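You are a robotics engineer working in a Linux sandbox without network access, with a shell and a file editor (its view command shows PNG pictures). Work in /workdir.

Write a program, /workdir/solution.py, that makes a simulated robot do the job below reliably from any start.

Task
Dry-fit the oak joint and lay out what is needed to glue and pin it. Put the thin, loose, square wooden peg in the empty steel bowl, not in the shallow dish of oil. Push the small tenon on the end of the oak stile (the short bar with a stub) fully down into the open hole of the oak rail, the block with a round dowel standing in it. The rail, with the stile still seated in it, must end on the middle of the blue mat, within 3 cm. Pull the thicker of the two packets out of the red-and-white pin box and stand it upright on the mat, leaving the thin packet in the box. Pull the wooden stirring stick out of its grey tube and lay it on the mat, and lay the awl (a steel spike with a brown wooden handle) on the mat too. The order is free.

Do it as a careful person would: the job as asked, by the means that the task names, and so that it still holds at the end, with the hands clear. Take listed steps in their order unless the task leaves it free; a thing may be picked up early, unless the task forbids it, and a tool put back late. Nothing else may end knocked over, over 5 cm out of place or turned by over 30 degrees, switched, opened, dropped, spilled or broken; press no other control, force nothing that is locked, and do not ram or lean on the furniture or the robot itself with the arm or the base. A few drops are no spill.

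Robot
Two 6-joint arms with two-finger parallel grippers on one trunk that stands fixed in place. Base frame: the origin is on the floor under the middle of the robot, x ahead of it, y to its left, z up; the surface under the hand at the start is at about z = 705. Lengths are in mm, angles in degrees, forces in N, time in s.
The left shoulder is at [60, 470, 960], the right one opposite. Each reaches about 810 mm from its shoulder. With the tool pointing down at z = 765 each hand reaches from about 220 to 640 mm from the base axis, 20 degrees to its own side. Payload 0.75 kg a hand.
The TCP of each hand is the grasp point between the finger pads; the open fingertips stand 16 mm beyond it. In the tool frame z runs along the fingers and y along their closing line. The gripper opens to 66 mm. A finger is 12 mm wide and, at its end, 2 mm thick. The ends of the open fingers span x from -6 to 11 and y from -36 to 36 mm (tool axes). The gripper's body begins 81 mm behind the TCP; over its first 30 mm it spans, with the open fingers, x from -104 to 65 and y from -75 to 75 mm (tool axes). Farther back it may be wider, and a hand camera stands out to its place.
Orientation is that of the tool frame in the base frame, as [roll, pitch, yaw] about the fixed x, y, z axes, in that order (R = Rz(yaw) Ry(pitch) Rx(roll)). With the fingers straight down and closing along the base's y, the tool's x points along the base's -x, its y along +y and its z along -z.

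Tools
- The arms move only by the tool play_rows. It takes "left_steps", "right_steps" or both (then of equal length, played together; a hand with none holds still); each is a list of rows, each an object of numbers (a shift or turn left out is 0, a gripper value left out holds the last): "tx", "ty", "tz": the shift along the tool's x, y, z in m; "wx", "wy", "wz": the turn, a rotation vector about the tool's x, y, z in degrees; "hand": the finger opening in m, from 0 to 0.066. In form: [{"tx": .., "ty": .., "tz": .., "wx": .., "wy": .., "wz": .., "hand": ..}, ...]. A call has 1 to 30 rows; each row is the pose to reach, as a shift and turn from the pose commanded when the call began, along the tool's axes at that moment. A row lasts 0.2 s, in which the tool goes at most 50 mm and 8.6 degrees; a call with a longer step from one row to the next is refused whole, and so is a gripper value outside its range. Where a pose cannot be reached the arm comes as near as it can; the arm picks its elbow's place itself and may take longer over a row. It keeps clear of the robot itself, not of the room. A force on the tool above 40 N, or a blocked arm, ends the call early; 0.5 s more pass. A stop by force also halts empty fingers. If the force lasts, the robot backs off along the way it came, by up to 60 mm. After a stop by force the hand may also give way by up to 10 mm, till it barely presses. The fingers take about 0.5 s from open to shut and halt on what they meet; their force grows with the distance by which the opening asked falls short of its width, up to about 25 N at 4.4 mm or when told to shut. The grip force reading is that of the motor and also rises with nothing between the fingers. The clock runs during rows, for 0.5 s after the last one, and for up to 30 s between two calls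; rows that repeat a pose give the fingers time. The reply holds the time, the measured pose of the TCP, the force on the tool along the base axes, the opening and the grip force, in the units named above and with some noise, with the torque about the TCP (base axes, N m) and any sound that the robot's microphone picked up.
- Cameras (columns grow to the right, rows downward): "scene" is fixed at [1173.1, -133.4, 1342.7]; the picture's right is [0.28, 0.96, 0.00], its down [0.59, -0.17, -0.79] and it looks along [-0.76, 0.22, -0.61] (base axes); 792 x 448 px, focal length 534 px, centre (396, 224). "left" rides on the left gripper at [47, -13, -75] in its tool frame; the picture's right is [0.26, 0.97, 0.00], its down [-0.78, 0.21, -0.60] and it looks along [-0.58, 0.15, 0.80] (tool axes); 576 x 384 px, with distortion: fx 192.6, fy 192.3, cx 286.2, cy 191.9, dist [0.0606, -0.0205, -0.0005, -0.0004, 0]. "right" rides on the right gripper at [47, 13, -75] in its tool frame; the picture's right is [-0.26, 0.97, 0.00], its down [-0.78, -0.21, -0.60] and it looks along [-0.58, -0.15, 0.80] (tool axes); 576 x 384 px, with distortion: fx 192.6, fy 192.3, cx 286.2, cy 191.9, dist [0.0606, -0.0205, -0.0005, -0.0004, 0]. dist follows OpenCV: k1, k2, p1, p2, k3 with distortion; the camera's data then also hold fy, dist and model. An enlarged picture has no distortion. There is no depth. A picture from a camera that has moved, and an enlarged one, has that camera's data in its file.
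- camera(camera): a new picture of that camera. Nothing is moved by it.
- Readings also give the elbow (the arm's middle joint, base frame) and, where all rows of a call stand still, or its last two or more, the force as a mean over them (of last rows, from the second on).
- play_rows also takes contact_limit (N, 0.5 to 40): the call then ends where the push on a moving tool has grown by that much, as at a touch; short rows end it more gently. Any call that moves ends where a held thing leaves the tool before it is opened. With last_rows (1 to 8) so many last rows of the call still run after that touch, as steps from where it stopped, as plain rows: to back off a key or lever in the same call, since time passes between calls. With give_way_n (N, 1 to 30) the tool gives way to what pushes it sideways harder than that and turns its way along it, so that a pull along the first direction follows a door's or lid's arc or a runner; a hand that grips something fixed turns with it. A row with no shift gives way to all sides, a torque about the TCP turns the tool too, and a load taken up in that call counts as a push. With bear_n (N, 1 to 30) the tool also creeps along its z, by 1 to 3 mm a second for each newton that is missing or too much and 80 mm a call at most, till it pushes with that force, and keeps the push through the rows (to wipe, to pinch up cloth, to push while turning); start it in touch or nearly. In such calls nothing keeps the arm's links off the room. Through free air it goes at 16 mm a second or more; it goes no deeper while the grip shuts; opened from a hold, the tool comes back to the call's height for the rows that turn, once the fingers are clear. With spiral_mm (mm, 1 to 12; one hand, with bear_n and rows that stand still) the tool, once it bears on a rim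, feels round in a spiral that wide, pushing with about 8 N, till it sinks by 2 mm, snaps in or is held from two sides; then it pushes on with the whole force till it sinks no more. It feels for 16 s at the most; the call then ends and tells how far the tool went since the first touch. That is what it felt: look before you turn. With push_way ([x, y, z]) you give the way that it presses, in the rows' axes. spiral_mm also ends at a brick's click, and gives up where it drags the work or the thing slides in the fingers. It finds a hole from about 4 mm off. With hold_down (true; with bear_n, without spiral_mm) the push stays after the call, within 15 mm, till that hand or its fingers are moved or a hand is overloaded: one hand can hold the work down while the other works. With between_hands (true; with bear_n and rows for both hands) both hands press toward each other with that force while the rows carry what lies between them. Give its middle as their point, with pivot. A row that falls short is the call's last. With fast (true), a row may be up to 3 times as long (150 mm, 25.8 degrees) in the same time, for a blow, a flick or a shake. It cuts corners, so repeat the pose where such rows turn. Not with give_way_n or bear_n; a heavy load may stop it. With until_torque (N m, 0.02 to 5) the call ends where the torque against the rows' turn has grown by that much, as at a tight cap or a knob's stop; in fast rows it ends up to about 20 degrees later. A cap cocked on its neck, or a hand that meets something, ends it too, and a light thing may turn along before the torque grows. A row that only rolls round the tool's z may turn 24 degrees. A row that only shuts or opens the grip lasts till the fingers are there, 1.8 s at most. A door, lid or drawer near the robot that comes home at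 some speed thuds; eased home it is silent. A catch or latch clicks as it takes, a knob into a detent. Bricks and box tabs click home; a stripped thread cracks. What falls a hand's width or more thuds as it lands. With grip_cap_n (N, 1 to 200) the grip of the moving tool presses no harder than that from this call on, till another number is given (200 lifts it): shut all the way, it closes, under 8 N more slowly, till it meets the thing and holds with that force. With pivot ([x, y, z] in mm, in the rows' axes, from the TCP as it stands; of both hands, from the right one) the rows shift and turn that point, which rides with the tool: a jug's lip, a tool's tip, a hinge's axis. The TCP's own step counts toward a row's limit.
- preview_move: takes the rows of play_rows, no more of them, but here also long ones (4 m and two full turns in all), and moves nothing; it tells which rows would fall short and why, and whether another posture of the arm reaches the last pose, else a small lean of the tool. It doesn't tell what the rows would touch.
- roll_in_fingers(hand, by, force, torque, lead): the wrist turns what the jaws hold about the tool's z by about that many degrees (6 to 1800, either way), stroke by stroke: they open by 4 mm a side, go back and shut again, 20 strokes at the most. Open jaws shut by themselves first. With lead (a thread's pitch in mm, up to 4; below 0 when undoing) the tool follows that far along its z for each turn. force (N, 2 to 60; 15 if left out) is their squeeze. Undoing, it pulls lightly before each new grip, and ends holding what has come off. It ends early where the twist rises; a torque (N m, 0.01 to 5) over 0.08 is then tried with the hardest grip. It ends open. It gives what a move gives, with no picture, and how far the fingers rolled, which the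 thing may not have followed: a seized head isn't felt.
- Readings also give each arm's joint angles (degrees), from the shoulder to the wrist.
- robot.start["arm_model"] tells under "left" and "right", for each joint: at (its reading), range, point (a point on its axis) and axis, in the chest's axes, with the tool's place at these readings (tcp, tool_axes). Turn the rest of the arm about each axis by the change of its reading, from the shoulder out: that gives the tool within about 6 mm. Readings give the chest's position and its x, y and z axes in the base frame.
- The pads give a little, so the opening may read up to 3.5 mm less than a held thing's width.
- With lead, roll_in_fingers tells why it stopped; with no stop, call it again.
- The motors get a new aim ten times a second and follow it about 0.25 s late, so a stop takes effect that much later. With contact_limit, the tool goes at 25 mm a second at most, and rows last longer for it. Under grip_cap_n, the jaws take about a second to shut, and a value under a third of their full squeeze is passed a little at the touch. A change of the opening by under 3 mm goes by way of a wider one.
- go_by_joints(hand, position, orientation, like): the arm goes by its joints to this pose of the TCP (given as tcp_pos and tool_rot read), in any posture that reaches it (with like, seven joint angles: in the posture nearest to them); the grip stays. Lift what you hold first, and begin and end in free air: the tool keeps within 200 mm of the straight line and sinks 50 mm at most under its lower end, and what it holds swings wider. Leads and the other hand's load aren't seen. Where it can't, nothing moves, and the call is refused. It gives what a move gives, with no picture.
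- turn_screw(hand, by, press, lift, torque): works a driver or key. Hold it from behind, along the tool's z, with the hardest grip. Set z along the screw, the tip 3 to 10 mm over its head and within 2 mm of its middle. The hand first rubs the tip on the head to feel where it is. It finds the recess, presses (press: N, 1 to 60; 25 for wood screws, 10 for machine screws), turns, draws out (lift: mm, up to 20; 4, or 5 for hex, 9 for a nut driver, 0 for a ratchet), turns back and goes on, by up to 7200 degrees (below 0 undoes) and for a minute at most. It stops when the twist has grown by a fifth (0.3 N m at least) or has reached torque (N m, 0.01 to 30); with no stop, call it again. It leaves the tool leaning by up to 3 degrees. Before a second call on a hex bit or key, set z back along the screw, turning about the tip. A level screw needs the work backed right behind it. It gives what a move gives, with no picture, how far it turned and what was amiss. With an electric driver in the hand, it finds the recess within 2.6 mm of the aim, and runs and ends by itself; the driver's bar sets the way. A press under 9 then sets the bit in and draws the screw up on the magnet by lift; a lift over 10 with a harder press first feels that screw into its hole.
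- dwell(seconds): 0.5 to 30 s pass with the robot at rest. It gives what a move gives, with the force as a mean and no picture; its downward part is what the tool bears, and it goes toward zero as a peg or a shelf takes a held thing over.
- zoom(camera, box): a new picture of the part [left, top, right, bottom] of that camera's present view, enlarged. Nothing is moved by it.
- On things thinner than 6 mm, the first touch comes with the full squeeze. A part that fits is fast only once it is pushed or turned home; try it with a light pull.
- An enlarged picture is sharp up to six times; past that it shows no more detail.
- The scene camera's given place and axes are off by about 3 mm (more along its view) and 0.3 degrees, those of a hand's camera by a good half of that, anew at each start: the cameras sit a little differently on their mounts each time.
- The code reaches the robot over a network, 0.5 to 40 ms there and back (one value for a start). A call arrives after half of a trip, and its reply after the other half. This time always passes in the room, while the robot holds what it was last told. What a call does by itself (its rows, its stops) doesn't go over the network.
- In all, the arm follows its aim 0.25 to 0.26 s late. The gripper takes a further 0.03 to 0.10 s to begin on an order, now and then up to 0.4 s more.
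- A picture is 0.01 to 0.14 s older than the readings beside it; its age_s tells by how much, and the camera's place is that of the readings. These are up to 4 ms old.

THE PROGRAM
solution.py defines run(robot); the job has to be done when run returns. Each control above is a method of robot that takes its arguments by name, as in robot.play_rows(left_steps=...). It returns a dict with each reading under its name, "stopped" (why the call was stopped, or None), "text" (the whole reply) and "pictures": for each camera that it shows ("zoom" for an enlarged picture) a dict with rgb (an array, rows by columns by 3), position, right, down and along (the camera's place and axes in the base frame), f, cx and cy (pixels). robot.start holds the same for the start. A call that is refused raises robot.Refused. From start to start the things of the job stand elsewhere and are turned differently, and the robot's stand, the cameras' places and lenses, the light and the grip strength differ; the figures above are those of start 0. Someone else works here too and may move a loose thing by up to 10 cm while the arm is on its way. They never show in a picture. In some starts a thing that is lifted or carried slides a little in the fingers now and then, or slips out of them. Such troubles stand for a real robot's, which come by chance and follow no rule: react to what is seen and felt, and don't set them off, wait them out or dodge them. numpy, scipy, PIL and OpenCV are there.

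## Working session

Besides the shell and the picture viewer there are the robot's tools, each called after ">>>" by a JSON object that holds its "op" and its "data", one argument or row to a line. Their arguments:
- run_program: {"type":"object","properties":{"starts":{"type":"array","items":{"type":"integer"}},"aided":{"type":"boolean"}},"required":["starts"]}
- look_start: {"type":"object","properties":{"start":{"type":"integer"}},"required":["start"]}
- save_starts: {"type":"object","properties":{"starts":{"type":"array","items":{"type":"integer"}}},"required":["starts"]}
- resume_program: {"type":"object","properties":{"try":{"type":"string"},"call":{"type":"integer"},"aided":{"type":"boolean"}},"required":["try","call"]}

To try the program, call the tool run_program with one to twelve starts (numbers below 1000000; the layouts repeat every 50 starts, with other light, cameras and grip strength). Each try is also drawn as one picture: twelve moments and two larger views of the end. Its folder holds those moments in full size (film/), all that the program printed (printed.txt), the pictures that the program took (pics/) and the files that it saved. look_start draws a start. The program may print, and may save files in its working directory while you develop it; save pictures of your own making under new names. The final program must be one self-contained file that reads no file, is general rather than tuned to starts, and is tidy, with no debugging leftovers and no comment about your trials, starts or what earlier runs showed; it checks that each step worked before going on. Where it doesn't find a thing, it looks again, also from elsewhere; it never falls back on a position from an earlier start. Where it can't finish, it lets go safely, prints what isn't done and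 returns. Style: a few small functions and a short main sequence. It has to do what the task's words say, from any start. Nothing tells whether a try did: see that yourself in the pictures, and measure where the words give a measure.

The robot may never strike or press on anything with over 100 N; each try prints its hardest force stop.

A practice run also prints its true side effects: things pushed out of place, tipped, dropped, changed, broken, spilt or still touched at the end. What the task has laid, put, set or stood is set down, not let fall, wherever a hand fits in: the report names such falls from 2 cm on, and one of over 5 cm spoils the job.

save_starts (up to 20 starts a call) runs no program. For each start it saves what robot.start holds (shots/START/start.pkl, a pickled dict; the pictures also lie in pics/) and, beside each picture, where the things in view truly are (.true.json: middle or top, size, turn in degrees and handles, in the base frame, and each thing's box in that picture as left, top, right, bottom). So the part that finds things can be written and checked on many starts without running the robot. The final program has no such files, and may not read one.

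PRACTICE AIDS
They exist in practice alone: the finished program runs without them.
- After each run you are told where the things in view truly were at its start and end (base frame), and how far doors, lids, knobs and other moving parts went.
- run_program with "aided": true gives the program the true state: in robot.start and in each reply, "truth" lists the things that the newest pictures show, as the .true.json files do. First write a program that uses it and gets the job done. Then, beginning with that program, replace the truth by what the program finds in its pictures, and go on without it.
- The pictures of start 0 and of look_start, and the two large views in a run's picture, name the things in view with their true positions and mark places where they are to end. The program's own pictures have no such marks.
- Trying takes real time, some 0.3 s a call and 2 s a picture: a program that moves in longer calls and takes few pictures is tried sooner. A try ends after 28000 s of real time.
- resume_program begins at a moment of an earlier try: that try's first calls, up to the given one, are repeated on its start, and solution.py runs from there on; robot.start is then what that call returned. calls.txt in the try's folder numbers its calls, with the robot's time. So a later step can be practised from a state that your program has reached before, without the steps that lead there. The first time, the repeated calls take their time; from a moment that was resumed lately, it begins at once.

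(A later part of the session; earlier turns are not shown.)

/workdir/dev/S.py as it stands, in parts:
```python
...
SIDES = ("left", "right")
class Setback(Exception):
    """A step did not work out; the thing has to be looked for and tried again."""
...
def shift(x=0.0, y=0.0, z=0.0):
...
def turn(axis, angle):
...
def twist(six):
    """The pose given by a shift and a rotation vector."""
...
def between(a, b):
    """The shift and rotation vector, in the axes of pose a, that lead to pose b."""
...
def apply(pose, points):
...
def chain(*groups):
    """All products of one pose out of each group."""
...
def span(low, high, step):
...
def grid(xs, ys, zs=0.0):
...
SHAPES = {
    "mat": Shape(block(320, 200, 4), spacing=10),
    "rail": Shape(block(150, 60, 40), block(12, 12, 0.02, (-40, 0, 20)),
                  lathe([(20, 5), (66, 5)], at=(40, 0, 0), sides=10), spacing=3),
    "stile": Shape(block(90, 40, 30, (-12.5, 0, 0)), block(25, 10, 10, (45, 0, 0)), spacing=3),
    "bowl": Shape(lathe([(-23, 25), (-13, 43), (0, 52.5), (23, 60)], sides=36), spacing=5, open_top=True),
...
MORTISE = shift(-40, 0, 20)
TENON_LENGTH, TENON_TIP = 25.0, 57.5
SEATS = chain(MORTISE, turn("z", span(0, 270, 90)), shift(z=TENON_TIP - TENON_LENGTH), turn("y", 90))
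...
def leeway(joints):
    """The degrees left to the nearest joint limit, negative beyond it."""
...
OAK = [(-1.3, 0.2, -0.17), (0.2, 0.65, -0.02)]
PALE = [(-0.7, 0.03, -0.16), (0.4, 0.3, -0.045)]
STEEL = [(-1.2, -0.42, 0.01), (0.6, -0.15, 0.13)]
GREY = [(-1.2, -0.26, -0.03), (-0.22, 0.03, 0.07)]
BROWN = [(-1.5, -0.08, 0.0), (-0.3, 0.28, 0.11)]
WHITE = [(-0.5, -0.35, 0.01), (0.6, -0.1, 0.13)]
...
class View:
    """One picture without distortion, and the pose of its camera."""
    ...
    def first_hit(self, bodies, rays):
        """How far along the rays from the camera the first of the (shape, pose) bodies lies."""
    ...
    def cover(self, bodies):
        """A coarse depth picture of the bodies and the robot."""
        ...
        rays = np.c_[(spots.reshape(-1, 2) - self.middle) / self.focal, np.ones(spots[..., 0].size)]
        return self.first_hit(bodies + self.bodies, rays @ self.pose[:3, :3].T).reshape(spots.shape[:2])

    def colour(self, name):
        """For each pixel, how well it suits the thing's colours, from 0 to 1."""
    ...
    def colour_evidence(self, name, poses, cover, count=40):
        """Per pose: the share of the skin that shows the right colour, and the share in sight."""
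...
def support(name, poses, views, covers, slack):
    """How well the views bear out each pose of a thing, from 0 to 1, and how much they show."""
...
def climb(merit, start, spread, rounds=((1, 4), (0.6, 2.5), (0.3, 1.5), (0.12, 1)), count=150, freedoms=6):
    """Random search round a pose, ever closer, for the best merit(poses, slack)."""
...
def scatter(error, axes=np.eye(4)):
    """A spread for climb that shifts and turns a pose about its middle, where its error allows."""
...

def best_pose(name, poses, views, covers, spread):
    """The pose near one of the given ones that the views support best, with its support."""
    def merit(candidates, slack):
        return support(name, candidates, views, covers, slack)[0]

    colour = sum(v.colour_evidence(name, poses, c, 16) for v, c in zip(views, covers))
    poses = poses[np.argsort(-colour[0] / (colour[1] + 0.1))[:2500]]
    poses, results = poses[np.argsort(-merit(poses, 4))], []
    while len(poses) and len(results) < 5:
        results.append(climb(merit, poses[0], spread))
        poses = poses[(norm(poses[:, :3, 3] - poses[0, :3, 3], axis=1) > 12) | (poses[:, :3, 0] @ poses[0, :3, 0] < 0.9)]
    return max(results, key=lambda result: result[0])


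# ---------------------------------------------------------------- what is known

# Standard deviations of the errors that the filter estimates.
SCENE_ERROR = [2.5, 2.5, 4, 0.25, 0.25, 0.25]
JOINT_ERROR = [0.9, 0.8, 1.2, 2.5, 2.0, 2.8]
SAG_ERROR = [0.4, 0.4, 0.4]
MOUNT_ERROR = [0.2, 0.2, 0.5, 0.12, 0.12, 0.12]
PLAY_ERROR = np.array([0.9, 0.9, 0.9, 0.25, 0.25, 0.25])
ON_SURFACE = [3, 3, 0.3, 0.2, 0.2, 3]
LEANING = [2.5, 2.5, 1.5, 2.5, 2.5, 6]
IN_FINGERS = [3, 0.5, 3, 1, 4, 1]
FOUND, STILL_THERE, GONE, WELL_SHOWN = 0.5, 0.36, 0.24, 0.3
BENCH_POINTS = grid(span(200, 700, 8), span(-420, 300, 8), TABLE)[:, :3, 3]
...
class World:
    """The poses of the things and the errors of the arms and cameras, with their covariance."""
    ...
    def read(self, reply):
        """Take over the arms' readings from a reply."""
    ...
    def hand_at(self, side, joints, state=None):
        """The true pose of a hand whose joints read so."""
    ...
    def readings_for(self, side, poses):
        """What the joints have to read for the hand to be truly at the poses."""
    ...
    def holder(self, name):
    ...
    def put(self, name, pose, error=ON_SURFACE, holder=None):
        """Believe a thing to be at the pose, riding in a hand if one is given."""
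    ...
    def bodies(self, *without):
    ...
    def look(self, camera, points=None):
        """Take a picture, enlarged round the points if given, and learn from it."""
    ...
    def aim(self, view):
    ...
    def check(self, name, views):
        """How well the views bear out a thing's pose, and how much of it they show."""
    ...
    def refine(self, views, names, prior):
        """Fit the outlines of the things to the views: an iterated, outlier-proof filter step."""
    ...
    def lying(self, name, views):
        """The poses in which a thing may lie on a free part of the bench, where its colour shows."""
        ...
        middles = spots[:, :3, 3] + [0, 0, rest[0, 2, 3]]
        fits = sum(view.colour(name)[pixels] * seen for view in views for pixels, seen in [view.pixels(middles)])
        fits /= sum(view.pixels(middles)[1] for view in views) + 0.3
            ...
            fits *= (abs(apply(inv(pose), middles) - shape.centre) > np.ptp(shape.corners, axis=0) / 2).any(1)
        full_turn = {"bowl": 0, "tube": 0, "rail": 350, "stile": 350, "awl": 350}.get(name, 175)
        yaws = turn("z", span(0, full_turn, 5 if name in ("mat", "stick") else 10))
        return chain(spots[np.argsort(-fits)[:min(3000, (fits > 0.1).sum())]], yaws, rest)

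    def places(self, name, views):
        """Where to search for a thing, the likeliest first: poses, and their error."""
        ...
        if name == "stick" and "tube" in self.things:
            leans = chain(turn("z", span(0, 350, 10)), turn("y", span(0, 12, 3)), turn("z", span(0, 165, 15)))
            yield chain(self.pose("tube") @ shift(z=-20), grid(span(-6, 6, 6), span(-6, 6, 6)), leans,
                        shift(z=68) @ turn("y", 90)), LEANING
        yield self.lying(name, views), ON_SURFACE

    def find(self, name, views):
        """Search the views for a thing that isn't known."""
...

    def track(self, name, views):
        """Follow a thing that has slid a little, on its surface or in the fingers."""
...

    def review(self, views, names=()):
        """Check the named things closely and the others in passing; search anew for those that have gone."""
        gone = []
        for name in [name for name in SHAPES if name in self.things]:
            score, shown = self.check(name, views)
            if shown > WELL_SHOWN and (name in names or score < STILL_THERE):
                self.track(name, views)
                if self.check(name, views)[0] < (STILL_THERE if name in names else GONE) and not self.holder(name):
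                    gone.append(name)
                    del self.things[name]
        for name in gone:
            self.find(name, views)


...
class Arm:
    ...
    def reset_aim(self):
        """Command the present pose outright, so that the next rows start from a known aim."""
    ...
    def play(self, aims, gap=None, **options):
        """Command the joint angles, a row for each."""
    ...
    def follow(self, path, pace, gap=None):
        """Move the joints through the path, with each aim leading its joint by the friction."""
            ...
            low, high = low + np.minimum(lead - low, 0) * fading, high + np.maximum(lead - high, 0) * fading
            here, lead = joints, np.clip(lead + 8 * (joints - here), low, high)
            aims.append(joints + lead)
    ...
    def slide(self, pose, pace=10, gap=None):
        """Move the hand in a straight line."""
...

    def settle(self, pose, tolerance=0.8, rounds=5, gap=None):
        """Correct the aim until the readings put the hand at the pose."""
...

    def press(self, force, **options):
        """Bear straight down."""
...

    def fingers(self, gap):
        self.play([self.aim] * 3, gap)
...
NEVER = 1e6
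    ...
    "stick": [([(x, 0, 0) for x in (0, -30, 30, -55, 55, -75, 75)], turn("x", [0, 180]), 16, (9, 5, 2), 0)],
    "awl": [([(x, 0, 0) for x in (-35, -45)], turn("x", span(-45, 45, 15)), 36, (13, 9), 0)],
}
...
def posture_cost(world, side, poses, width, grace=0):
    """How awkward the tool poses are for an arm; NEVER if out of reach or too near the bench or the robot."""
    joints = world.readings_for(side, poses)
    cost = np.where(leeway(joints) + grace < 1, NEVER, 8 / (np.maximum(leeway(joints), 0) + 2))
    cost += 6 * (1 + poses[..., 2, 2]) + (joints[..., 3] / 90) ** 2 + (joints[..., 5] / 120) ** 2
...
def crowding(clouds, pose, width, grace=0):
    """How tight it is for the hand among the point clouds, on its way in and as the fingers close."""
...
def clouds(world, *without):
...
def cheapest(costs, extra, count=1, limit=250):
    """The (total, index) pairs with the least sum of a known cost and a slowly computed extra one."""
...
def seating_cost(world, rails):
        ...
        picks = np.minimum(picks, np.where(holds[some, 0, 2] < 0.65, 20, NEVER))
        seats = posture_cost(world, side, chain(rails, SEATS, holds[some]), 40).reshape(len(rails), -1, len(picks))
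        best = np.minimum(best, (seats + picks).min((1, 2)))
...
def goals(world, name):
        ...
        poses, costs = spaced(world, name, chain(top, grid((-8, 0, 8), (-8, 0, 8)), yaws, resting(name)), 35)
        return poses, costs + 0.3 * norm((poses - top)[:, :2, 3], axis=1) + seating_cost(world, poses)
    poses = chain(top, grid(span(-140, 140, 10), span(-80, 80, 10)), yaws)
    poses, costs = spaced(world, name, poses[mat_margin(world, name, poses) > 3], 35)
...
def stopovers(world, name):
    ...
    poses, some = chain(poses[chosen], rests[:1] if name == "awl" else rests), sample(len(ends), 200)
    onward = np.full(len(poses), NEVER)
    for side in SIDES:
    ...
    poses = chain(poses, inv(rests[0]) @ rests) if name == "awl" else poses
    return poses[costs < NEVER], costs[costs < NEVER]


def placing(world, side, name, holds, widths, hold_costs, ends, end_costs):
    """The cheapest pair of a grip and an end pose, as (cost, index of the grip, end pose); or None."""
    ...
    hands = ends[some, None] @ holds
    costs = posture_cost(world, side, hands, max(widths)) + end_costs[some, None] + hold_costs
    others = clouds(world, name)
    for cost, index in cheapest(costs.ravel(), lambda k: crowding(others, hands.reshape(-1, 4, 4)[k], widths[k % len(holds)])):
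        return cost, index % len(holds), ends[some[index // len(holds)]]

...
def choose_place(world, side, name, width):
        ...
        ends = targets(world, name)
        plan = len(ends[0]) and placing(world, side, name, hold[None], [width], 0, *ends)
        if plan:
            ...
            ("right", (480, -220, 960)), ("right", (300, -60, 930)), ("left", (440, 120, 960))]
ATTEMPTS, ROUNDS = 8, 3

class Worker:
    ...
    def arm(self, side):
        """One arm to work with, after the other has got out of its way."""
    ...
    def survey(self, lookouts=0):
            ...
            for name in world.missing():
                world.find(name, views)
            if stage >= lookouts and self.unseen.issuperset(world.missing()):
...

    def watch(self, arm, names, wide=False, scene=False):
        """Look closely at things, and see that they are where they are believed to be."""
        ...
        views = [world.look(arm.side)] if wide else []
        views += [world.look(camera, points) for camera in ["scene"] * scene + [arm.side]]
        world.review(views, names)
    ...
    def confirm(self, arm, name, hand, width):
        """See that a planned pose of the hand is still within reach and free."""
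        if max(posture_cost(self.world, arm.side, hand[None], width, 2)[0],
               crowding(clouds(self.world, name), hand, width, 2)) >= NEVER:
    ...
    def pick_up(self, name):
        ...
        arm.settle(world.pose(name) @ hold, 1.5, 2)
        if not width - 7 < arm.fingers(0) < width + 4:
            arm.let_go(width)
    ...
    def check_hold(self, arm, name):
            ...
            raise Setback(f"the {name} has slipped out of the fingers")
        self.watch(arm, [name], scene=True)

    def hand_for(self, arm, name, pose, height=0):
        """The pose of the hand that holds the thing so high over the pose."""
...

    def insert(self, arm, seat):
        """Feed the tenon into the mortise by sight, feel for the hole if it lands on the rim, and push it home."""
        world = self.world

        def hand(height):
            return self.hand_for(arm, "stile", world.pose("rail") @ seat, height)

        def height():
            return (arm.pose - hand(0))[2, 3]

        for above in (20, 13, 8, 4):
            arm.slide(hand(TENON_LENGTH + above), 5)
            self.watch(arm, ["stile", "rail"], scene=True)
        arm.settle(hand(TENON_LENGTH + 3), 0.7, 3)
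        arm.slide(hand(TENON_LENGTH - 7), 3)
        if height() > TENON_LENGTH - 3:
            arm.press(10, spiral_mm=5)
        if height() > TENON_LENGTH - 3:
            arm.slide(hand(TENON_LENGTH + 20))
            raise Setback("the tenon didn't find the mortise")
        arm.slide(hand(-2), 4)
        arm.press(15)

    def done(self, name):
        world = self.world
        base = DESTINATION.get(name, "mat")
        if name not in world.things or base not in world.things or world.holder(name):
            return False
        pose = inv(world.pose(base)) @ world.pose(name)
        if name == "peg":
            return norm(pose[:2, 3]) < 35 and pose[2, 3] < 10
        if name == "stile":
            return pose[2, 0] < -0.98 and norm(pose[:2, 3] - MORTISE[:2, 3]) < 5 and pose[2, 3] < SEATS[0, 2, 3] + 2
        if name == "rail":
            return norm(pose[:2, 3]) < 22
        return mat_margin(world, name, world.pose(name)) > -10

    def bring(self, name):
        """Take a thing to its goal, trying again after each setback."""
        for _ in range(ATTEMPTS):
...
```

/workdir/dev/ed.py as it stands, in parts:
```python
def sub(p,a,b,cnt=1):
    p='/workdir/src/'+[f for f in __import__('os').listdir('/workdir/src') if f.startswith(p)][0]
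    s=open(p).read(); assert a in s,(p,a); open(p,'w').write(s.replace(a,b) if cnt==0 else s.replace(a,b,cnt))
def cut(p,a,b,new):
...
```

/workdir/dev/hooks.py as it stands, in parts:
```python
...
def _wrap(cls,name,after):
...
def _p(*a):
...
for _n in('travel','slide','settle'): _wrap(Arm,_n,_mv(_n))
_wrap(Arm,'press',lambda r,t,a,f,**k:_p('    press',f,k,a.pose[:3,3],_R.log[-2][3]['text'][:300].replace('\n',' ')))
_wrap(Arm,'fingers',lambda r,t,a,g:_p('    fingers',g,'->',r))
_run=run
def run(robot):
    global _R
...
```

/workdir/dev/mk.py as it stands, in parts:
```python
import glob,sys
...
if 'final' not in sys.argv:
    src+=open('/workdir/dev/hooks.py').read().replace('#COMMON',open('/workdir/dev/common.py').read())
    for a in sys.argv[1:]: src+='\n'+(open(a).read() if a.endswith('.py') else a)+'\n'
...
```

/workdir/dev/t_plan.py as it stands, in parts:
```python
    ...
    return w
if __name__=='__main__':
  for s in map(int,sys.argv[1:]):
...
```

View /workdir/pics/z.png

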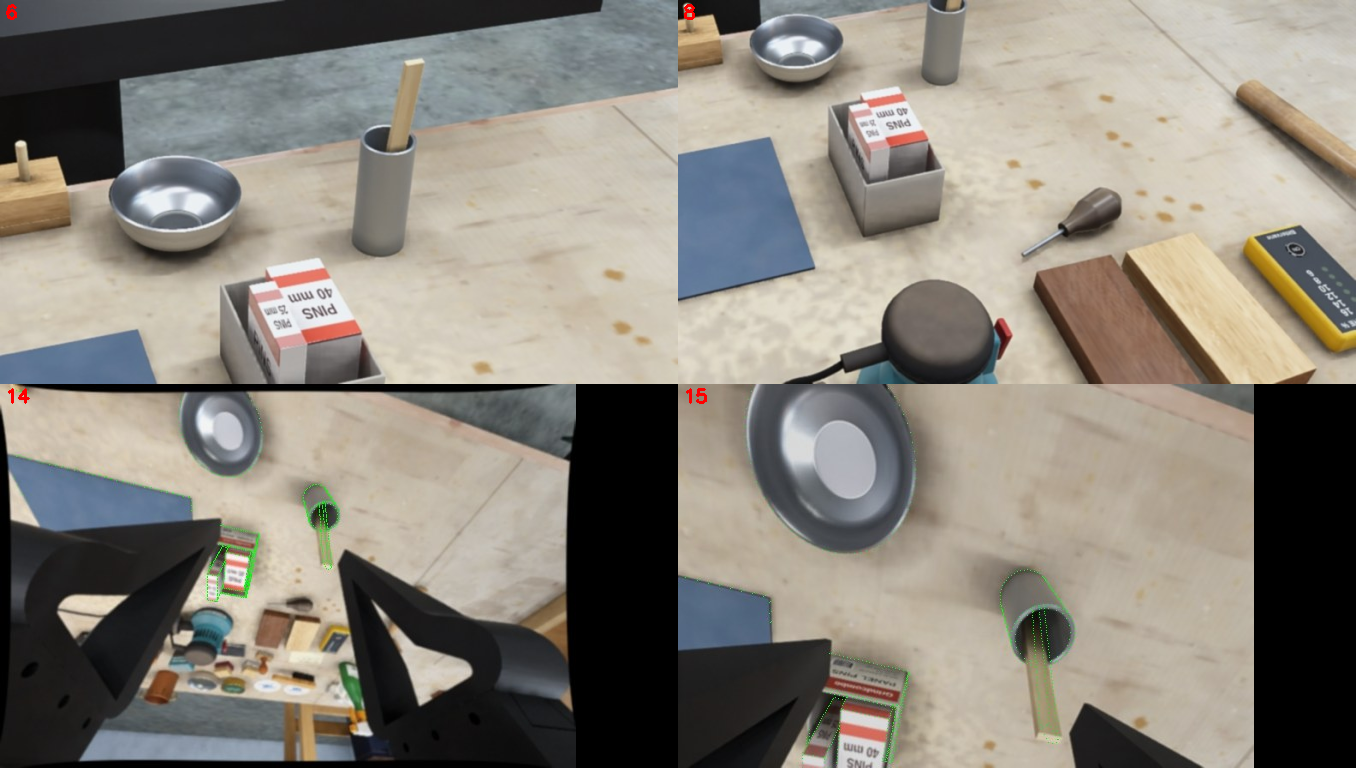

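```bash
cd /workdir/dev; python3 - <<'E'
from ed import *
sub('s2','''        return self.first_hit(bodies + self.bodies, rays @ self.pose[:3, :3].T).reshape(spots.shape[:2])''',
'''        depths = self.first_hit(bodies + self.bodies, rays @ self.pose[:3, :3].T)
        return cv2.erode(np.minimum(depths, 1e4).reshape(spots.shape[:2]), np.ones((3, 3)))''')
sub('s2','BROWN = [(-1.5, -0.08, 0.0), (-0.3, 0.28, 0.11)]','BROWN = [(-1.5, -0.02, 0.0), (-0.3, 0.22, 0.1)]')
cut('s2','def best_pose(',None,'''def best_pose(name, poses, views, covers, spread):
    """The pose near one of the given ones that the views support best, with its support."""
    def merit(candidates, slack):
        score, shown = support(name, candidates, views, covers, slack)
        return score * np.minimum(shown / 0.4, 1)

    def tint(candidates):
        right, seen = sum(view.colour_evidence(name, candidates, cover, 16) for view, cover in zip(views, covers))
        return np.minimum(right / (seen + 0.02), 0.75) * (seen > 0.15)

    def best_first(candidates, rate, count):
        rates = np.concatenate([rate(part) for part in np.array_split(candidates, len(candidates) // 3000 + 1)])
        return candidates[np.argsort(-rates, kind="stable")[:count]]

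    poses = best_first(np.random.default_rng(0).permutation(poses), tint, 12000)
    poses, results = best_first(poses, lambda part: merit(part, 4), 2000), []
    while len(poses) and len(results) < 6:
        results.append(climb(merit, poses[0], spread))
        poses = poses[norm(between(poses[0], poses) * [1, 1, 1, 0.5, 0.5, 0.5], axis=1) > 12]
    return max(results, key=lambda result: result[0])


''')
cut('s3','        fits = sum(view.colour','        full_turn =','''        fits, seen = sum(np.array([view.colour(name)[pixels] * seen, seen])
                         for view in views for pixels, seen in [view.pixels(middles)])
        fits /= seen + 0.01
        for shape, pose in self.bodies("mat", name) if name != "mat" else []:
            fits *= (abs(apply(inv(pose), middles) - shape.centre) > np.ptp(shape.corners, axis=0) / 2).any(1)
''')
sub('s3','min(3000, (fits > 0.1).sum())','min(4000, (fits > 0.25).sum())')
cut('s3','            leans = chain(turn("z", span(0, 350, 10))','        yield self.lying','''            leans = chain(turn("z", span(0, 350, 10)), turn("y", span(3, 15, 3)), turn("z", span(0, 160, 20)))
            yield chain(self.pose("tube") @ shift(z=-51), grid(span(-8, 8, 8), span(-8, 8, 8)), leans,
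                        shift(z=100) @ turn("y", 90)), LEANING
''')
cut('s3','    def find(self','    def track(','''    def find(self, name, views, enough=FOUND):
        """Search the views for a thing; tell whether it was found."""
        covers = [view.cover(self.bodies(name)) for view in views]
        for poses, error in self.places(name, views):
            score, pose = best_pose(name, poses, views, covers, scatter(error)) if len(poses) else (0, None)
            if score > enough:
                self.put(name, pose, error)
                self.refine([view for view in views if view.camera == "scene" or view is views[-1]], [name], self.state)
                return True
        return False

''')
cut('s3','    def review(self',None,'''    def review(self, views, names=()):
        """Check the named things closely and the others in passing; search anew for those in doubt."""
        for name in [name for name in SHAPES if name in self.things]:
            score, shown = self.check(name, views)
            if shown > WELL_SHOWN and (name in names or score < STILL_THERE):
                self.track(name, views)
                score = self.check(name, views)[0]
                if score < STILL_THERE and not self.holder(name) and not self.find(name, views):
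                    if score < GONE or name in names:
                        del self.things[name]


''')
E
cat > b2.py <<'E'
from tools import *
import S,sys
def views_of(run,upto=4):
    R=Replay(run); w=World(R); vs=[]
    for k,cam in enumerate(R.looks(w)):
        if k>=upto: break
        vs.append(w.look(cam))
    return R,w,vs
old=S.best_pose
if __name__=='__main__':
  for run in [G1[int(a)] for a in sys.argv[1:]]:
    R,w,vs=views_of(run); out=run[4:]+': '; T=start_truth(int(run.split('start')[1])); t0=time.time()
    for n in SHAPES:
        if n not in T: continue
        false=[0]
        def bp(name,poses,views,covers,spread):
            r=old(name,poses,views,covers,spread); false.append(r); return r
        S.best_pose=bp; ok=w.find(n,vs); S.best_pose=old
        e=norm((w.pose(n)-T[n])[:3,3]) if ok else -1
        f=0
        if n in('awl','stile','peg','stick','packet','rail','tube','bowl'):
            P=w.lying(n,vs); P=P[norm((P-T[n])[:,:3,3],axis=1)>70]
            f=old(n,P,vs,[v.cover(w.bodies()) for v in vs],scatter(ON_SURFACE))[0] if len(P) else 0
        out+=f'{n[:4]} {false[-1][0]:.2f}/{f:.2f} {e:.0f}{"!!" if e>7 or e<0 else ""} | '
    print(out,f'{time.time()-t0:.0f}s',flush=True)
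E
export OMP_NUM_THREADS=1 OPENBLAS_NUM_THREADS=1; (python3 b2.py 0 1 2 3 4 > /tmp/a.txt & sleep 2; python3 b2.py 5 6 7 8 9 > /tmp/b.txt; wait); cat /tmp/a.txt /tmp/b.txt
```

```text
start1: mat 0.64/0.00 12!! | rail 0.76/0.31 9!! | stil 0.34/0.34 -1!! | bowl 0.69/0.37 9!! | box 0.70/0.00 8!! | pack 0.85/0.50 8!! | thin 0.74/0.00 8!! | tube 0.87/0.27 7!! | stic 0.69/0.29 16!! | awl 0.59/0.39 6 | peg 0.56/0.45 43!! |  40s
start2: mat 0.94/0.00 7 | rail 0.78/0.19 8!! | stil 0.75/0.29 8!! | bowl 0.87/0.32 6 | box 0.72/0.00 6 | pack 0.55/0.53 6 | thin 0.78/0.00 7 | tube 0.80/0.33 7!! | stic 0.67/0.28 9!! | awl 0.64/0.56 7!! | peg 0.65/0.59 8!! |  44s
start3: mat 0.93/0.00 2 | rail 0.72/0.31 2 | stil 0.81/0.28 2 | bowl 0.82/0.25 1 | box 0.71/0.00 2 | pack 0.57/0.51 4 | thin 0.70/0.00 1 | tube 0.70/0.29 1 | stic 0.76/0.27 3 | awl 0.62/0.31 1 | peg 0.63/0.35 3 |  43s
start6: mat 0.74/0.00 14!! | rail 0.72/0.35 10!! | stil 0.76/0.47 11!! | bowl 0.86/0.38 11!! | box 0.66/0.00 11!! | pack 0.90/0.50 10!! | thin 0.82/0.00 10!! | tube 0.80/0.25 9!! | stic 0.75/0.37 5 | awl 0.59/0.30 10!! | peg 0.72/0.56 11!! |  44s
start7: mat 0.95/0.00 10!! | rail 0.75/0.29 11!! | stil 0.73/0.39 10!! | bowl 0.89/0.32 10!! | box 0.72/0.00 10!! | pack 0.57/0.52 10!! | thin 0.76/0.00 10!! | tube 0.77/0.36 11!! | stic 0.56/0.52 14!! | awl 0.64/0.58 11!! | peg 0.67/0.44 10!! |  42s
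start9: mat 0.93/0.00 5 | rail 0.83/0.32 6 | stil 0.73/0.41 5 | bowl 0.71/0.27 6 | box 0.74/0.00 5 | pack 0.63/0.61 5 | thin 0.82/0.00 5 | tube 0.81/0.35 6 | stic 0.75/0.37 8!! | awl 0.60/0.35 5 | peg 0.78/0.38 6 |  41s
start13: mat 0.93/0.00 2 | rail 0.78/0.27 1 | stil 0.71/0.41 1 | bowl 0.86/0.31 3 | box 0.68/0.00 2 | pack 0.53/0.60 39!! | thin 0.57/0.00 20!! | tube 0.76/0.38 3 | stic 0.62/0.41 4 | awl 0.60/0.51 3 | peg 0.67/0.40 1 |  44s
start18: mat 0.94/0.00 8!! | rail 0.76/0.20 8!! | stil 0.80/0.31 8!! | bowl 0.89/0.40 9!! | box 0.70/0.00 7 | pack 0.61/0.58 7 | thin 0.73/0.00 6 | tube 0.83/0.35 7!! | stic 0.67/0.23 5 | awl 0.60/0.57 6 | peg 0.65/0.31 8!! |  40s
start19: mat 0.64/0.00 2 | rail 0.76/0.19 2 | stil 0.70/0.30 1 | bowl 0.69/0.24 3 | box 0.66/0.00 2 | pack 0.89/0.42 2 | thin 0.79/0.00 2 | tube 0.69/0.27 2 | stic 0.74/0.30 3 | awl 0.52/0.30 2 | peg 0.75/0.24 2 |  42s
start32: mat 0.94/0.00 9!! | rail 0.80/0.27 10!! | stil 0.51/0.58 120!! | bowl 0.70/0.25 11!! | box 0.77/0.00 10!! | pack 0.60/0.64 10!! | thin 0.75/0.00 10!! | tube 0.76/0.36 12!! | stic 0.75/0.47 16!! | awl 0.62/0.36 10!! | peg 0.52/0.36 82!! |  40s
```

```bash
cd /workdir/dev; cat > b3.py <<'E'
from b2 import *
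ims=[]
for k,names in[(0,['stile','peg']),(1,['awl','peg']),(3,['peg']),(4,['awl','stick']),(6,['packet','awl']),(7,['awl']),(9,['stile','peg'])]:
    run=G1[k]; R,w,vs=views_of(run); T=start_truth(int(run.split('start')[1]))
    for n in SHAPES:
        if n in names:
            P=w.lying(n,vs); P=P[norm((P-T[n])[:,:3,3],axis=1)>70]; cov=[v.cover(w.bodies()) for v in vs]
            f,F=old(n,P,vs,cov,scatter(ON_SURFACE))
            off=(w.pose('mat')-T['mat'])[:3,3]; t,TT=old(n,(shift(*off)@T[n])[None],vs,cov,scatter(ON_SURFACE))
            for tag,sc,X in(('F',f,F),('T',t,TT)):
                v=max(vs,key=lambda v:v.pixels(apply(X,SHAPES[n].skin))[1].mean()); im=crop(v,X,n,220,90); cv2.putText(im,f'{run[9:]} {n} {tag} {sc:.2f}',(3,14),0,.45,(255,0,0)); ims.append(im)
        w.find(n,vs)
sheet(ims,6)
E
python3 b3.py
```

```text
(no output)
```

View /workdir/pics/z.png

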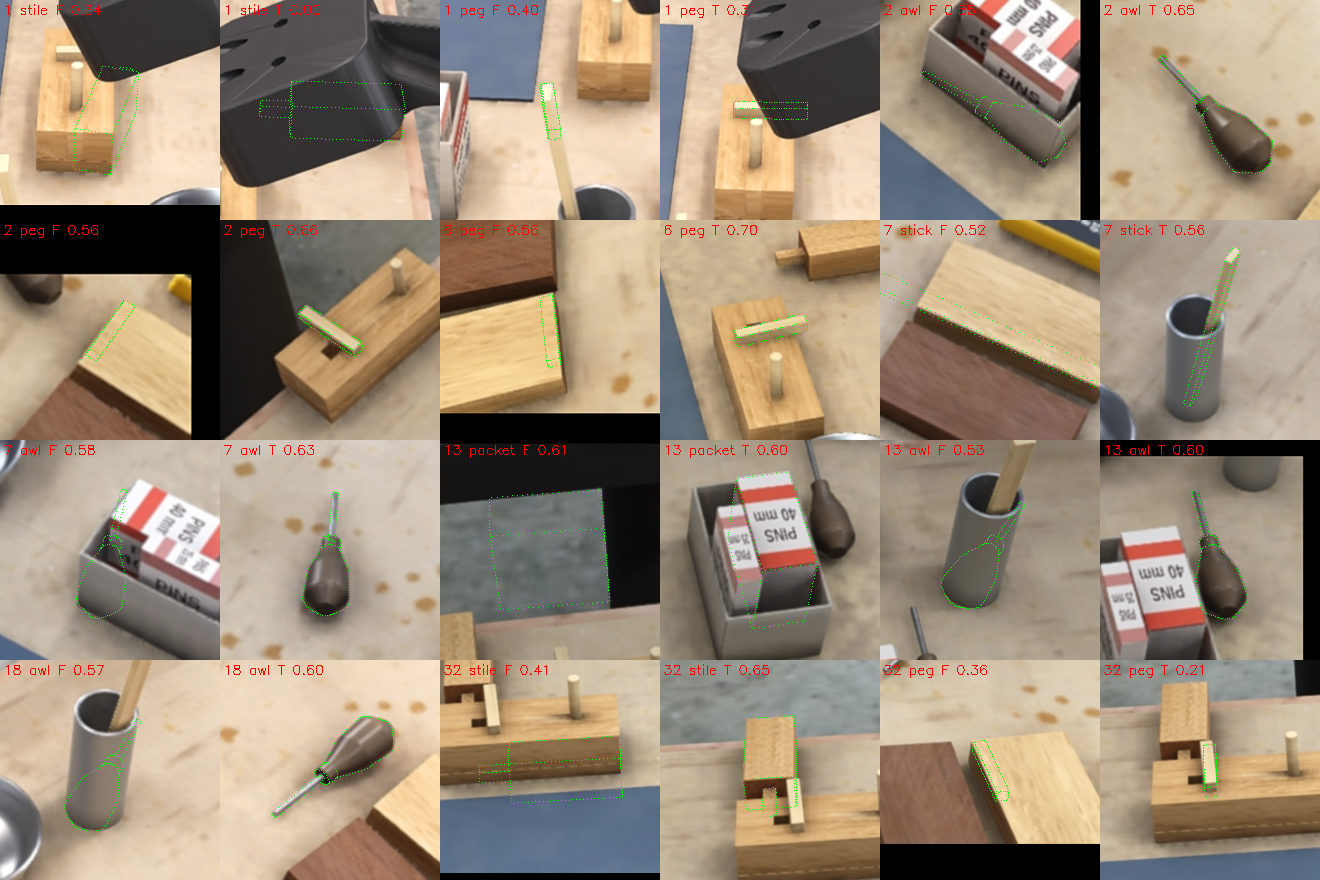

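```bash
cd /workdir/dev; cat > col.py <<'E'
from tools import *
import collections
np.set_printoptions(precision=2)
D=collections.defaultdict(list)
for run in G1:
    R=Replay(run); w=World(R); T=start_truth(int(run.split('start')[1]))
    for n in T: w.put(n,T[n],[1,1,.3,.2,.2,1])
    for k,cam in enumerate(R.looks(w)):
        if k==0:
            v=View(cam,next(iter(R.now['pictures'].values())),w.benches); w.aim(v); SI=SIDES
            import S; S.SIDES=('left','right','scene'); sl=w.slots['scene']; 
            best=climb(lambda st,sl_:sum(support(n,v.given@inv(v.given@twist(st))@T[n],[v],[None],sl_)[0] for n in('mat','rail','stile','bowl') if n in T),np.zeros(6),lambda x,nz:x+nz*SCENE_ERROR,((1.5,10),(.8,6),(.4,3),(.2,2)),400)[1]
            w.state[sl]=best; S.SIDES=SI
        v=w.look(cam)
        for n in('peg','stick','awl','stile','rail','packet','tube','bowl','box'):
            if n not in T: continue
            P=apply(w.pose(n),SHAPES[n].skin[:300]); eye=v.pose[:3,3]; px,seen=v.pixels(P); seen&=v.first_hit(w.bodies()+v.bodies,P-eye)>.99
            if seen.sum()>25 and v.support[n][1]>.4: D[n].append((run[9:],cam[0],np.median(v.tone[px][seen],0),v.colour(n)[px][seen].mean(),v.support[n][0]))
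for n,L in D.items():
    M=np.array([l[2] for l in L]); print(n,len(L),'tone 5/50/95',np.percentile(M,[3,50,97],axis=0).T.tolist().__repr__()[:0],np.percentile(M,[3,50,97],axis=0).T.round(2).tolist(),'match',np.percentile([l[3] for l in L],[3,20,50]),'support',np.percentile([l[4] for l in L],[3,20,50]))
    for l in sorted(L,key=lambda l:l[3])[:4]:
        if l[3]<.6: print('     ',l[0],l[1],l[2],round(l[3],2),round(l[4],2))
E
python3 col.py
```

```text
peg 25 tone 5/50/95  [[-0.37, -0.11, 0.02], [0.07, 0.14, 0.18], [-0.09, -0.07, -0.06]] match [0.43 0.69 0.91] support [0.49 0.69 0.78]
      1 s [-0.51 -0.02 -0.07] 0.21 0.21
      18 s [-0.03  0.1  -0.08] 0.51 0.63
rail 61 tone 5/50/95  [[-0.53, -0.27, -0.11], [0.29, 0.33, 0.42], [-0.1, -0.07, -0.06]] match [0.87 0.9  0.93] support [0.7  0.78 0.84]
stick 45 tone 5/50/95  [[-0.36, -0.18, 0.11], [-0.03, 0.09, 0.24], [-0.08, -0.06, -0.03]] match [0.31 0.51 0.65] support [0.35 0.48 0.6 ]
      2 l [ 0.05 -0.04 -0.05] 0.3 0.34
      2 l [ 0.12 -0.05 -0.06] 0.31 0.34
      18 l [-0.23  0.01 -0.03] 0.32 0.36
      18 l [-0.18  0.01 -0.03] 0.33 0.37
packet 54 tone 5/50/95  [[-0.48, -0.2, 0.13], [-0.18, -0.1, -0.03], [0.02, 0.08, 0.13]] match [0.79 0.84 0.9 ] support [0.63 0.75 0.78]
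tube 56 tone 5/50/95  [[-0.7, -0.48, -0.16], [-0.17, -0.09, -0.04], [0.01, 0.02, 0.04]] match [0.51 0.81 0.87] support [0.53 0.72 0.8 ]
      2 l [-0.11 -0.12  0.02] 0.37 0.38
      2 l [-0.17 -0.12  0.02] 0.51 0.54
      2 l [-0.15 -0.1   0.02] 0.52 0.5
bowl 61 tone 5/50/95  [[-0.63, -0.49, -0.32], [-0.29, -0.25, -0.05], [0.02, 0.06, 0.07]] match [0.69 0.89 0.96] support [0.62 0.76 0.89]
      32 s [-0.6   0.05  0.  ] 0.57 0.71
      18 s [-0.5   0.04  0.01] 0.6 0.69
box 66 tone 5/50/95  [[-0.57, -0.4, -0.09], [-0.08, -0.05, 0.0], [0.01, 0.03, 0.06]] match [0.65 0.8  0.86] support [0.56 0.7  0.75]
      2 l [-0.09 -0.04  0.02] 0.54 0.63
awl 62 tone 5/50/95  [[-0.81, -0.62, -0.41], [0.01, 0.06, 0.13], [0.02, 0.03, 0.05]] match [0.49 0.69 0.77] support [0.36 0.47 0.6 ]
      19 s [-0.62 -0.01  0.03] 0.37 0.41
      19 s [-0.68  0.02  0.03] 0.49 0.46
      18 s [-0.39 -0.03  0.05] 0.5 0.43
      18 s [-0.47  0.04  0.05] 0.59 0.62
stile 39 tone 5/50/95  [[-0.54, -0.23, -0.08], [0.25, 0.3, 0.35], [-0.09, -0.06, -0.04]] match [0.73 0.83 0.92] support [0.55 0.74 0.79]
```

```bash
cd /workdir/dev; python3 - <<'E'
from ed import *
sub('s2','PALE = [(-0.7, 0.03, -0.16), (0.4, 0.3, -0.045)]','PALE = [(-0.7, -0.04, -0.16), (0.4, 0.3, -0.04)]')
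sub('s2','(-0.22, 0.03, 0.07)]','(-0.12, 0.03, 0.07)]')
sub('s2','BROWN = [(-1.5, -0.02, 0.0), (-0.3, 0.22, 0.1)]','BROWN = [(-1.5, -0.06, 0.0), (-0.25, 0.24, 0.1)]')
sub('s3','FOUND, STILL_THERE, GONE, WELL_SHOWN = 0.5,','SURE, FOUND, STILL_THERE, GONE, WELL_SHOWN = 0.62, 0.5,')
cut('s3','    def places(self','    def track(','''    def nested(self, name):
        """The poses in which a thing may sit on or in another one, and their error."""
        def within(holder, length, width, height, yaws):
            return chain(self.pose(holder), grid(span(-length, length, 3), span(-width, width, 3), height), turn("z", yaws))

        if name == "peg" and "rail" in self.things:
            yield within("rail", 72, 27, 25, span(0, 170, 10)), ON_SURFACE
        if name == "peg" and "bowl" in self.things:
            yield within("bowl", 15, 15, -11, span(0, 170, 10)), LEANING
        if name in ("packet", "thin packet") and "box" in self.things:
            length, width, height = SHAPES[name].corners.max(0)
            yield within("box", 62 - length, 39.5 - width, height - 33.5, span(-10, 10, 5)), ON_SURFACE
        if name == "stile" and "rail" in self.things:
            yield chain(self.pose("rail"), shift(z=span(0, 21, 3)), SEATS), LEANING
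        if name == "stick" and "tube" in self.things:
            leans = chain(turn("z", span(0, 350, 10)), turn("y", span(3, 15, 3)), turn("z", span(0, 160, 20)))
            yield chain(self.pose("tube") @ shift(z=-51), grid(span(-8, 8, 8), span(-8, 8, 8)), leans,
                        shift(z=100) @ turn("y", 90)), LEANING

    def find(self, name, views, enough=FOUND):
        """Search the views for a thing; tell whether it was found."""
        covers = [view.cover(self.bodies("mat", name)) for view in views]
        finds = [(*best_pose(name, poses, views, covers, scatter(error)), error) for poses, error in self.nested(name)]
        if max([score for score, _, _ in finds], default=0) < SURE:
            taken = [np.where(cover < 1e4, 0, cover) for cover in covers]
            score, pose = best_pose(name, self.lying(name, views), views, taken, scatter(ON_SURFACE))
            finds.append((score - 0.05 * bool(finds), pose, ON_SURFACE))
        score, pose, error = max(finds, key=lambda find: find[0])
        if score > enough:
            self.put(name, pose, error)
            self.refine([view for view in views if view.camera == "scene" or view is views[-1]], [name], self.state)
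        return score > enough

''')
sub('s3','''spots[np.argsort(-fits)[:min(4000, (fits > 0.25).sum())]]''','''spots[np.argsort(-fits)[:np.clip((fits > 0.25).sum(), 1, 4000)]]''')
sub('s6','world.find(name, views)','world.find(name, views, SURE if stage < lookouts else FOUND)')
sub('s6','''    def watch(self, arm, names, wide=False, scene=False):''','''    def watch(self, arm, names, wide=False):''')
sub('s6','''for camera in ["scene"] * scene + [arm.side]]''','''for camera in ("scene", arm.side)]''')
sub('s6',', scene=True)',')',0)
sub('s6','< width + 4:','< width + 1.3:')
sub('s5','span(-45, 45, 15)), 36,','span(-45, 45, 15)), 37,')
sub('s5','''    cost = np.where(leeway(joints) + grace < 1, NEVER, 8 / (np.maximum(leeway(joints), 0) + 2))''','''    cost = np.where(leeway(joints) + grace < 2, NEVER, 20 / (np.maximum(leeway(joints), 0) + 2))''')
sub('s5','chain(rails, SEATS, holds[some]), 40)','chain(rails, SEATS, holds[some]), 40, -3)')
sub('s5','''def placing(world, side, name, holds, widths, hold_costs, ends, end_costs):''','''def placing(world, side, name, holds, widths, hold_costs, ends, end_costs, grace=0):''')
cut('s5','    costs = posture_cost(world, side, hands, max(widths))','        return cost, index %','''    costs = posture_cost(world, side, hands, max(widths), grace) + end_costs[some, None] + hold_costs
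    others, hands = clouds(world, name), hands.reshape(-1, 4, 4)
    for cost, index in cheapest(costs.ravel(), lambda k: crowding(others, hands[k], widths[k % len(holds)], grace)):
''')
sub('s5','hold[None], [width], 0, *ends)','hold[None], [width], 0, *ends, 1)')
sub('s5','onward = np.full(len(poses), NEVER)','onward = np.full(len(poses), 200.0)')
sub('s5','    return poses[costs < NEVER], costs[costs < NEVER]\n','    return poses, costs\n')
sub('s6','width, 2)','width, 2.5)',0)
sub('s4','np.clip(lead + 8 * (joints - here), low, high)','np.clip(lead + [3, 8, 3, 3, 3, 3] * (joints - here), low, high)')
sub('s4','tolerance=0.8, rounds=5','tolerance=1.2, rounds=4')
cut('s4','    def press(self','    def fingers','''    def slopes(self, point):
        """How far a point that rides with the hand moves for a degree of waist, shoulder and elbow."""
        moved = self.world.hand_at(self.side, self.joints + 0.01 * np.eye(6)[:3]) @ inv(self.pose)
        return (apply(moved, point[None])[:, 0] - point).T * 100

    def nudge(self, degrees, rows=1):
        """Change the aims of waist, shoulder and elbow alone, so that the wrist stays stuck where it is."""
        self.play(np.linspace(self.aim, self.aim + np.r_[degrees, 0, 0, 0], rows + 1)[1:])

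    def press(self, force):
        """Bear straight down."""
        self.play([self.aim] * 10, bear_n=force, push_way=(-self.world.tool[self.side][2, :3]).tolist())
        self.reset_aim()

''')
cut('s6','    def insert(self','    def done(','''    def insert(self, arm, seat):
        """Feed the tenon into the mortise by sight, trying again if it lands on the rim, and push it home."""
        world = self.world

        def hand(height):
            return self.hand_for(arm, "stile", world.pose("rail") @ seat, height)

        for miss in range(PECKS):
            arm.slide(hand(TENON_LENGTH + 22))
            self.watch(arm, ["stile", "rail"])
            above = world.readings_for(arm.side, hand(TENON_LENGTH)) - [0, 0.9, 0, 0, 0, 0]
            arm.follow([above], 5)
            self.watch(arm, ["stile", "rail"])
            if self.peck(arm, 0.3 * miss * np.array([np.cos(2.4 * miss), np.sin(2.4 * miss), 0])):
                break
        else:
            arm.slide(hand(TENON_LENGTH + 22))
            raise Setback("the tenon doesn't go into the mortise")
        arm.slide(hand(-2), 4)
        arm.press(15)
        self.watch(arm, ["stile", "rail"])

    def peck(self, arm, aside):
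        """Line the tenon up with waist and elbow, lower it with the shoulder, and tell whether it went in."""
        def tip():
            return (self.world.pose("stile") @ shift(TENON_TIP))[:3, 3]

        mouth = (self.world.pose("rail") @ MORTISE)[:3, 3] + aside
        for _ in range(30):
            slopes = arm.slopes(tip())
            way = mouth - tip()
            if norm(way - slopes[:, 1] * way[2] / slopes[2, 1]) < 0.5 or way[2] > -1:
                break
            arm.nudge(np.clip(0.7 * np.linalg.solve(slopes, way), -0.12, 0.12) * [1, 0, 1])
        arm.nudge([0, (way[2] - 2) / slopes[2, 1], 0], 6)
        arm.nudge(np.linalg.solve(slopes, [0, 0, -8]), 4)
        return tip()[2] < mouth[2] - 6

''')
sub('s6','ATTEMPTS, ROUNDS = 8, 3','ATTEMPTS, ROUNDS, PECKS = 8, 3, 8')
s=open('hooks.py').read()
s=s.replace("_run=run\n","""def _ng(r,t,a,d,n=1):
    w=a.world; tip=(w.pose('stile')@shift(TENON_TIP))[:3,3]; way=(w.pose('rail')@MORTISE)[:3,3]-tip; s=a.slopes(tip)
    _p('      nudge',np.round(d,2).tolist(),'way',way,'cross',(way-s[:,1]*way[2]/s[2,1])[:2],'lead',(a.aim-a.joints)[:3].round(2).tolist(),'F',_R.last[a.side+'_contact_force'])
_wrap(Arm,'nudge',_ng)
_wrap(Worker,'peck',lambda r,t,*a:_p('PECK',r))
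_run=run
""").replace(",_R.log[-2][3]['text'][:300].replace('\\n',' '))",")")
open('hooks.py','w').write(s)
E
python3 mk.py
```

```text
1405 lines
```

>>> {"op": "run_program", "data": {
  "starts": [0],
  "aided": true
}}

```text
start 0: the program ran to its end; ended at 363 s after 177 calls; force stops 0; side effects: none; picture: runs/010_start0/film.png
truly, at the start (base frame, mm): square oak peg middle [278.0, -131.0, 750.0], turned -86.0 degrees; steel parts dish middle [355.0, 65.0, 728.0], turned 18.0 degrees; tenoned oak stile middle [322.0, -230.0, 720.0], turned -90.0 degrees; rail mortise top [289.0, -142.0, 717.0], turned -90.0 degrees; dowelled oak rail middle [289.0, -102.0, 725.0], turned -90.0 degrees; top side of the mat top [580.0, -160.0, 709.0], turned -90.0 degrees; thick pin packet middle [578.0, 114.0, 752.0], turned -90.0 degrees; stirring stick middle [435.0, 240.0, 808.0], turned -90.0 degrees; marking awl middle [711.0, 263.0, 725.0], turned -164.0 degrees; stick holder middle [420.0, 240.0, 760.0], turned -90.0 degrees; tight dowel middle [289.0, -62.0, 761.0], slid to 0.0 (shut 0.0, open 20.0); thin pin packet middle [610.0, 75.0, 763.0], turned -90.0 degrees; panel pin box middle [590.0, 100.0, 742.0], turned -90.0 degrees; non-slip mat middle [580.0, -160.0, 707.0], turned -90.0 degrees
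truly, at the end (base frame, mm): square oak peg middle [355.0, 66.0, 717.0], turned 153.0 degrees; steel parts dish middle [356.0, 66.0, 728.0], turned 19.0 degrees; tenoned oak stile middle [541.0, -159.0, 781.0], turned 180.0 degrees; rail mortise top [540.0, -160.0, 721.0], turned -180.0 degrees; dowelled oak rail middle [580.0, -160.0, 729.0], turned -180.0 degrees; top side of the mat top [581.0, -160.0, 709.0], turned -90.0 degrees; thick pin packet middle [539.0, -59.0, 752.0], turned -135.0 degrees; stirring stick middle [435.0, 240.0, 808.0], turned -90.0 degrees; marking awl middle [711.0, 263.0, 725.0], turned -164.0 degrees; stick holder middle [420.0, 240.0, 760.0], turned -90.0 degrees
truly, parts that move: tight dowel slides from 0 (shut) to 20 (open) mm: 0 at the start, 0 to 0 on the way, 0 at the end; abrasives drawer slides from 0 (shut) to 380 (open) mm: 0 at the start, 0 to 0 on the way, 0 at the end; tapes drawer slides from 0 (shut) to 380 (open) mm: 0 at the start, 0 to 0 on the way, 0 at the end; sander switch turns from -12 (shut) to 12 (open) degrees: -12 at the start, -12 to -12 on the way, -12 at the end
no arm can take the stick
no arm can take the stick
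no arm can take the stick
no arm can take the stick
no arm can take the stick
no arm can take the stick
no arm can take the stick
no arm can take the stick
no arm can take the awl
no arm can take the awl
no arm can take the awl
no arm can take the awl
no arm can take the awl
no arm can take the awl
no arm can take the awl
no arm can take the awl
not done: ['stick', 'awl']
calls 177 sim 362.8 cpu 190
```

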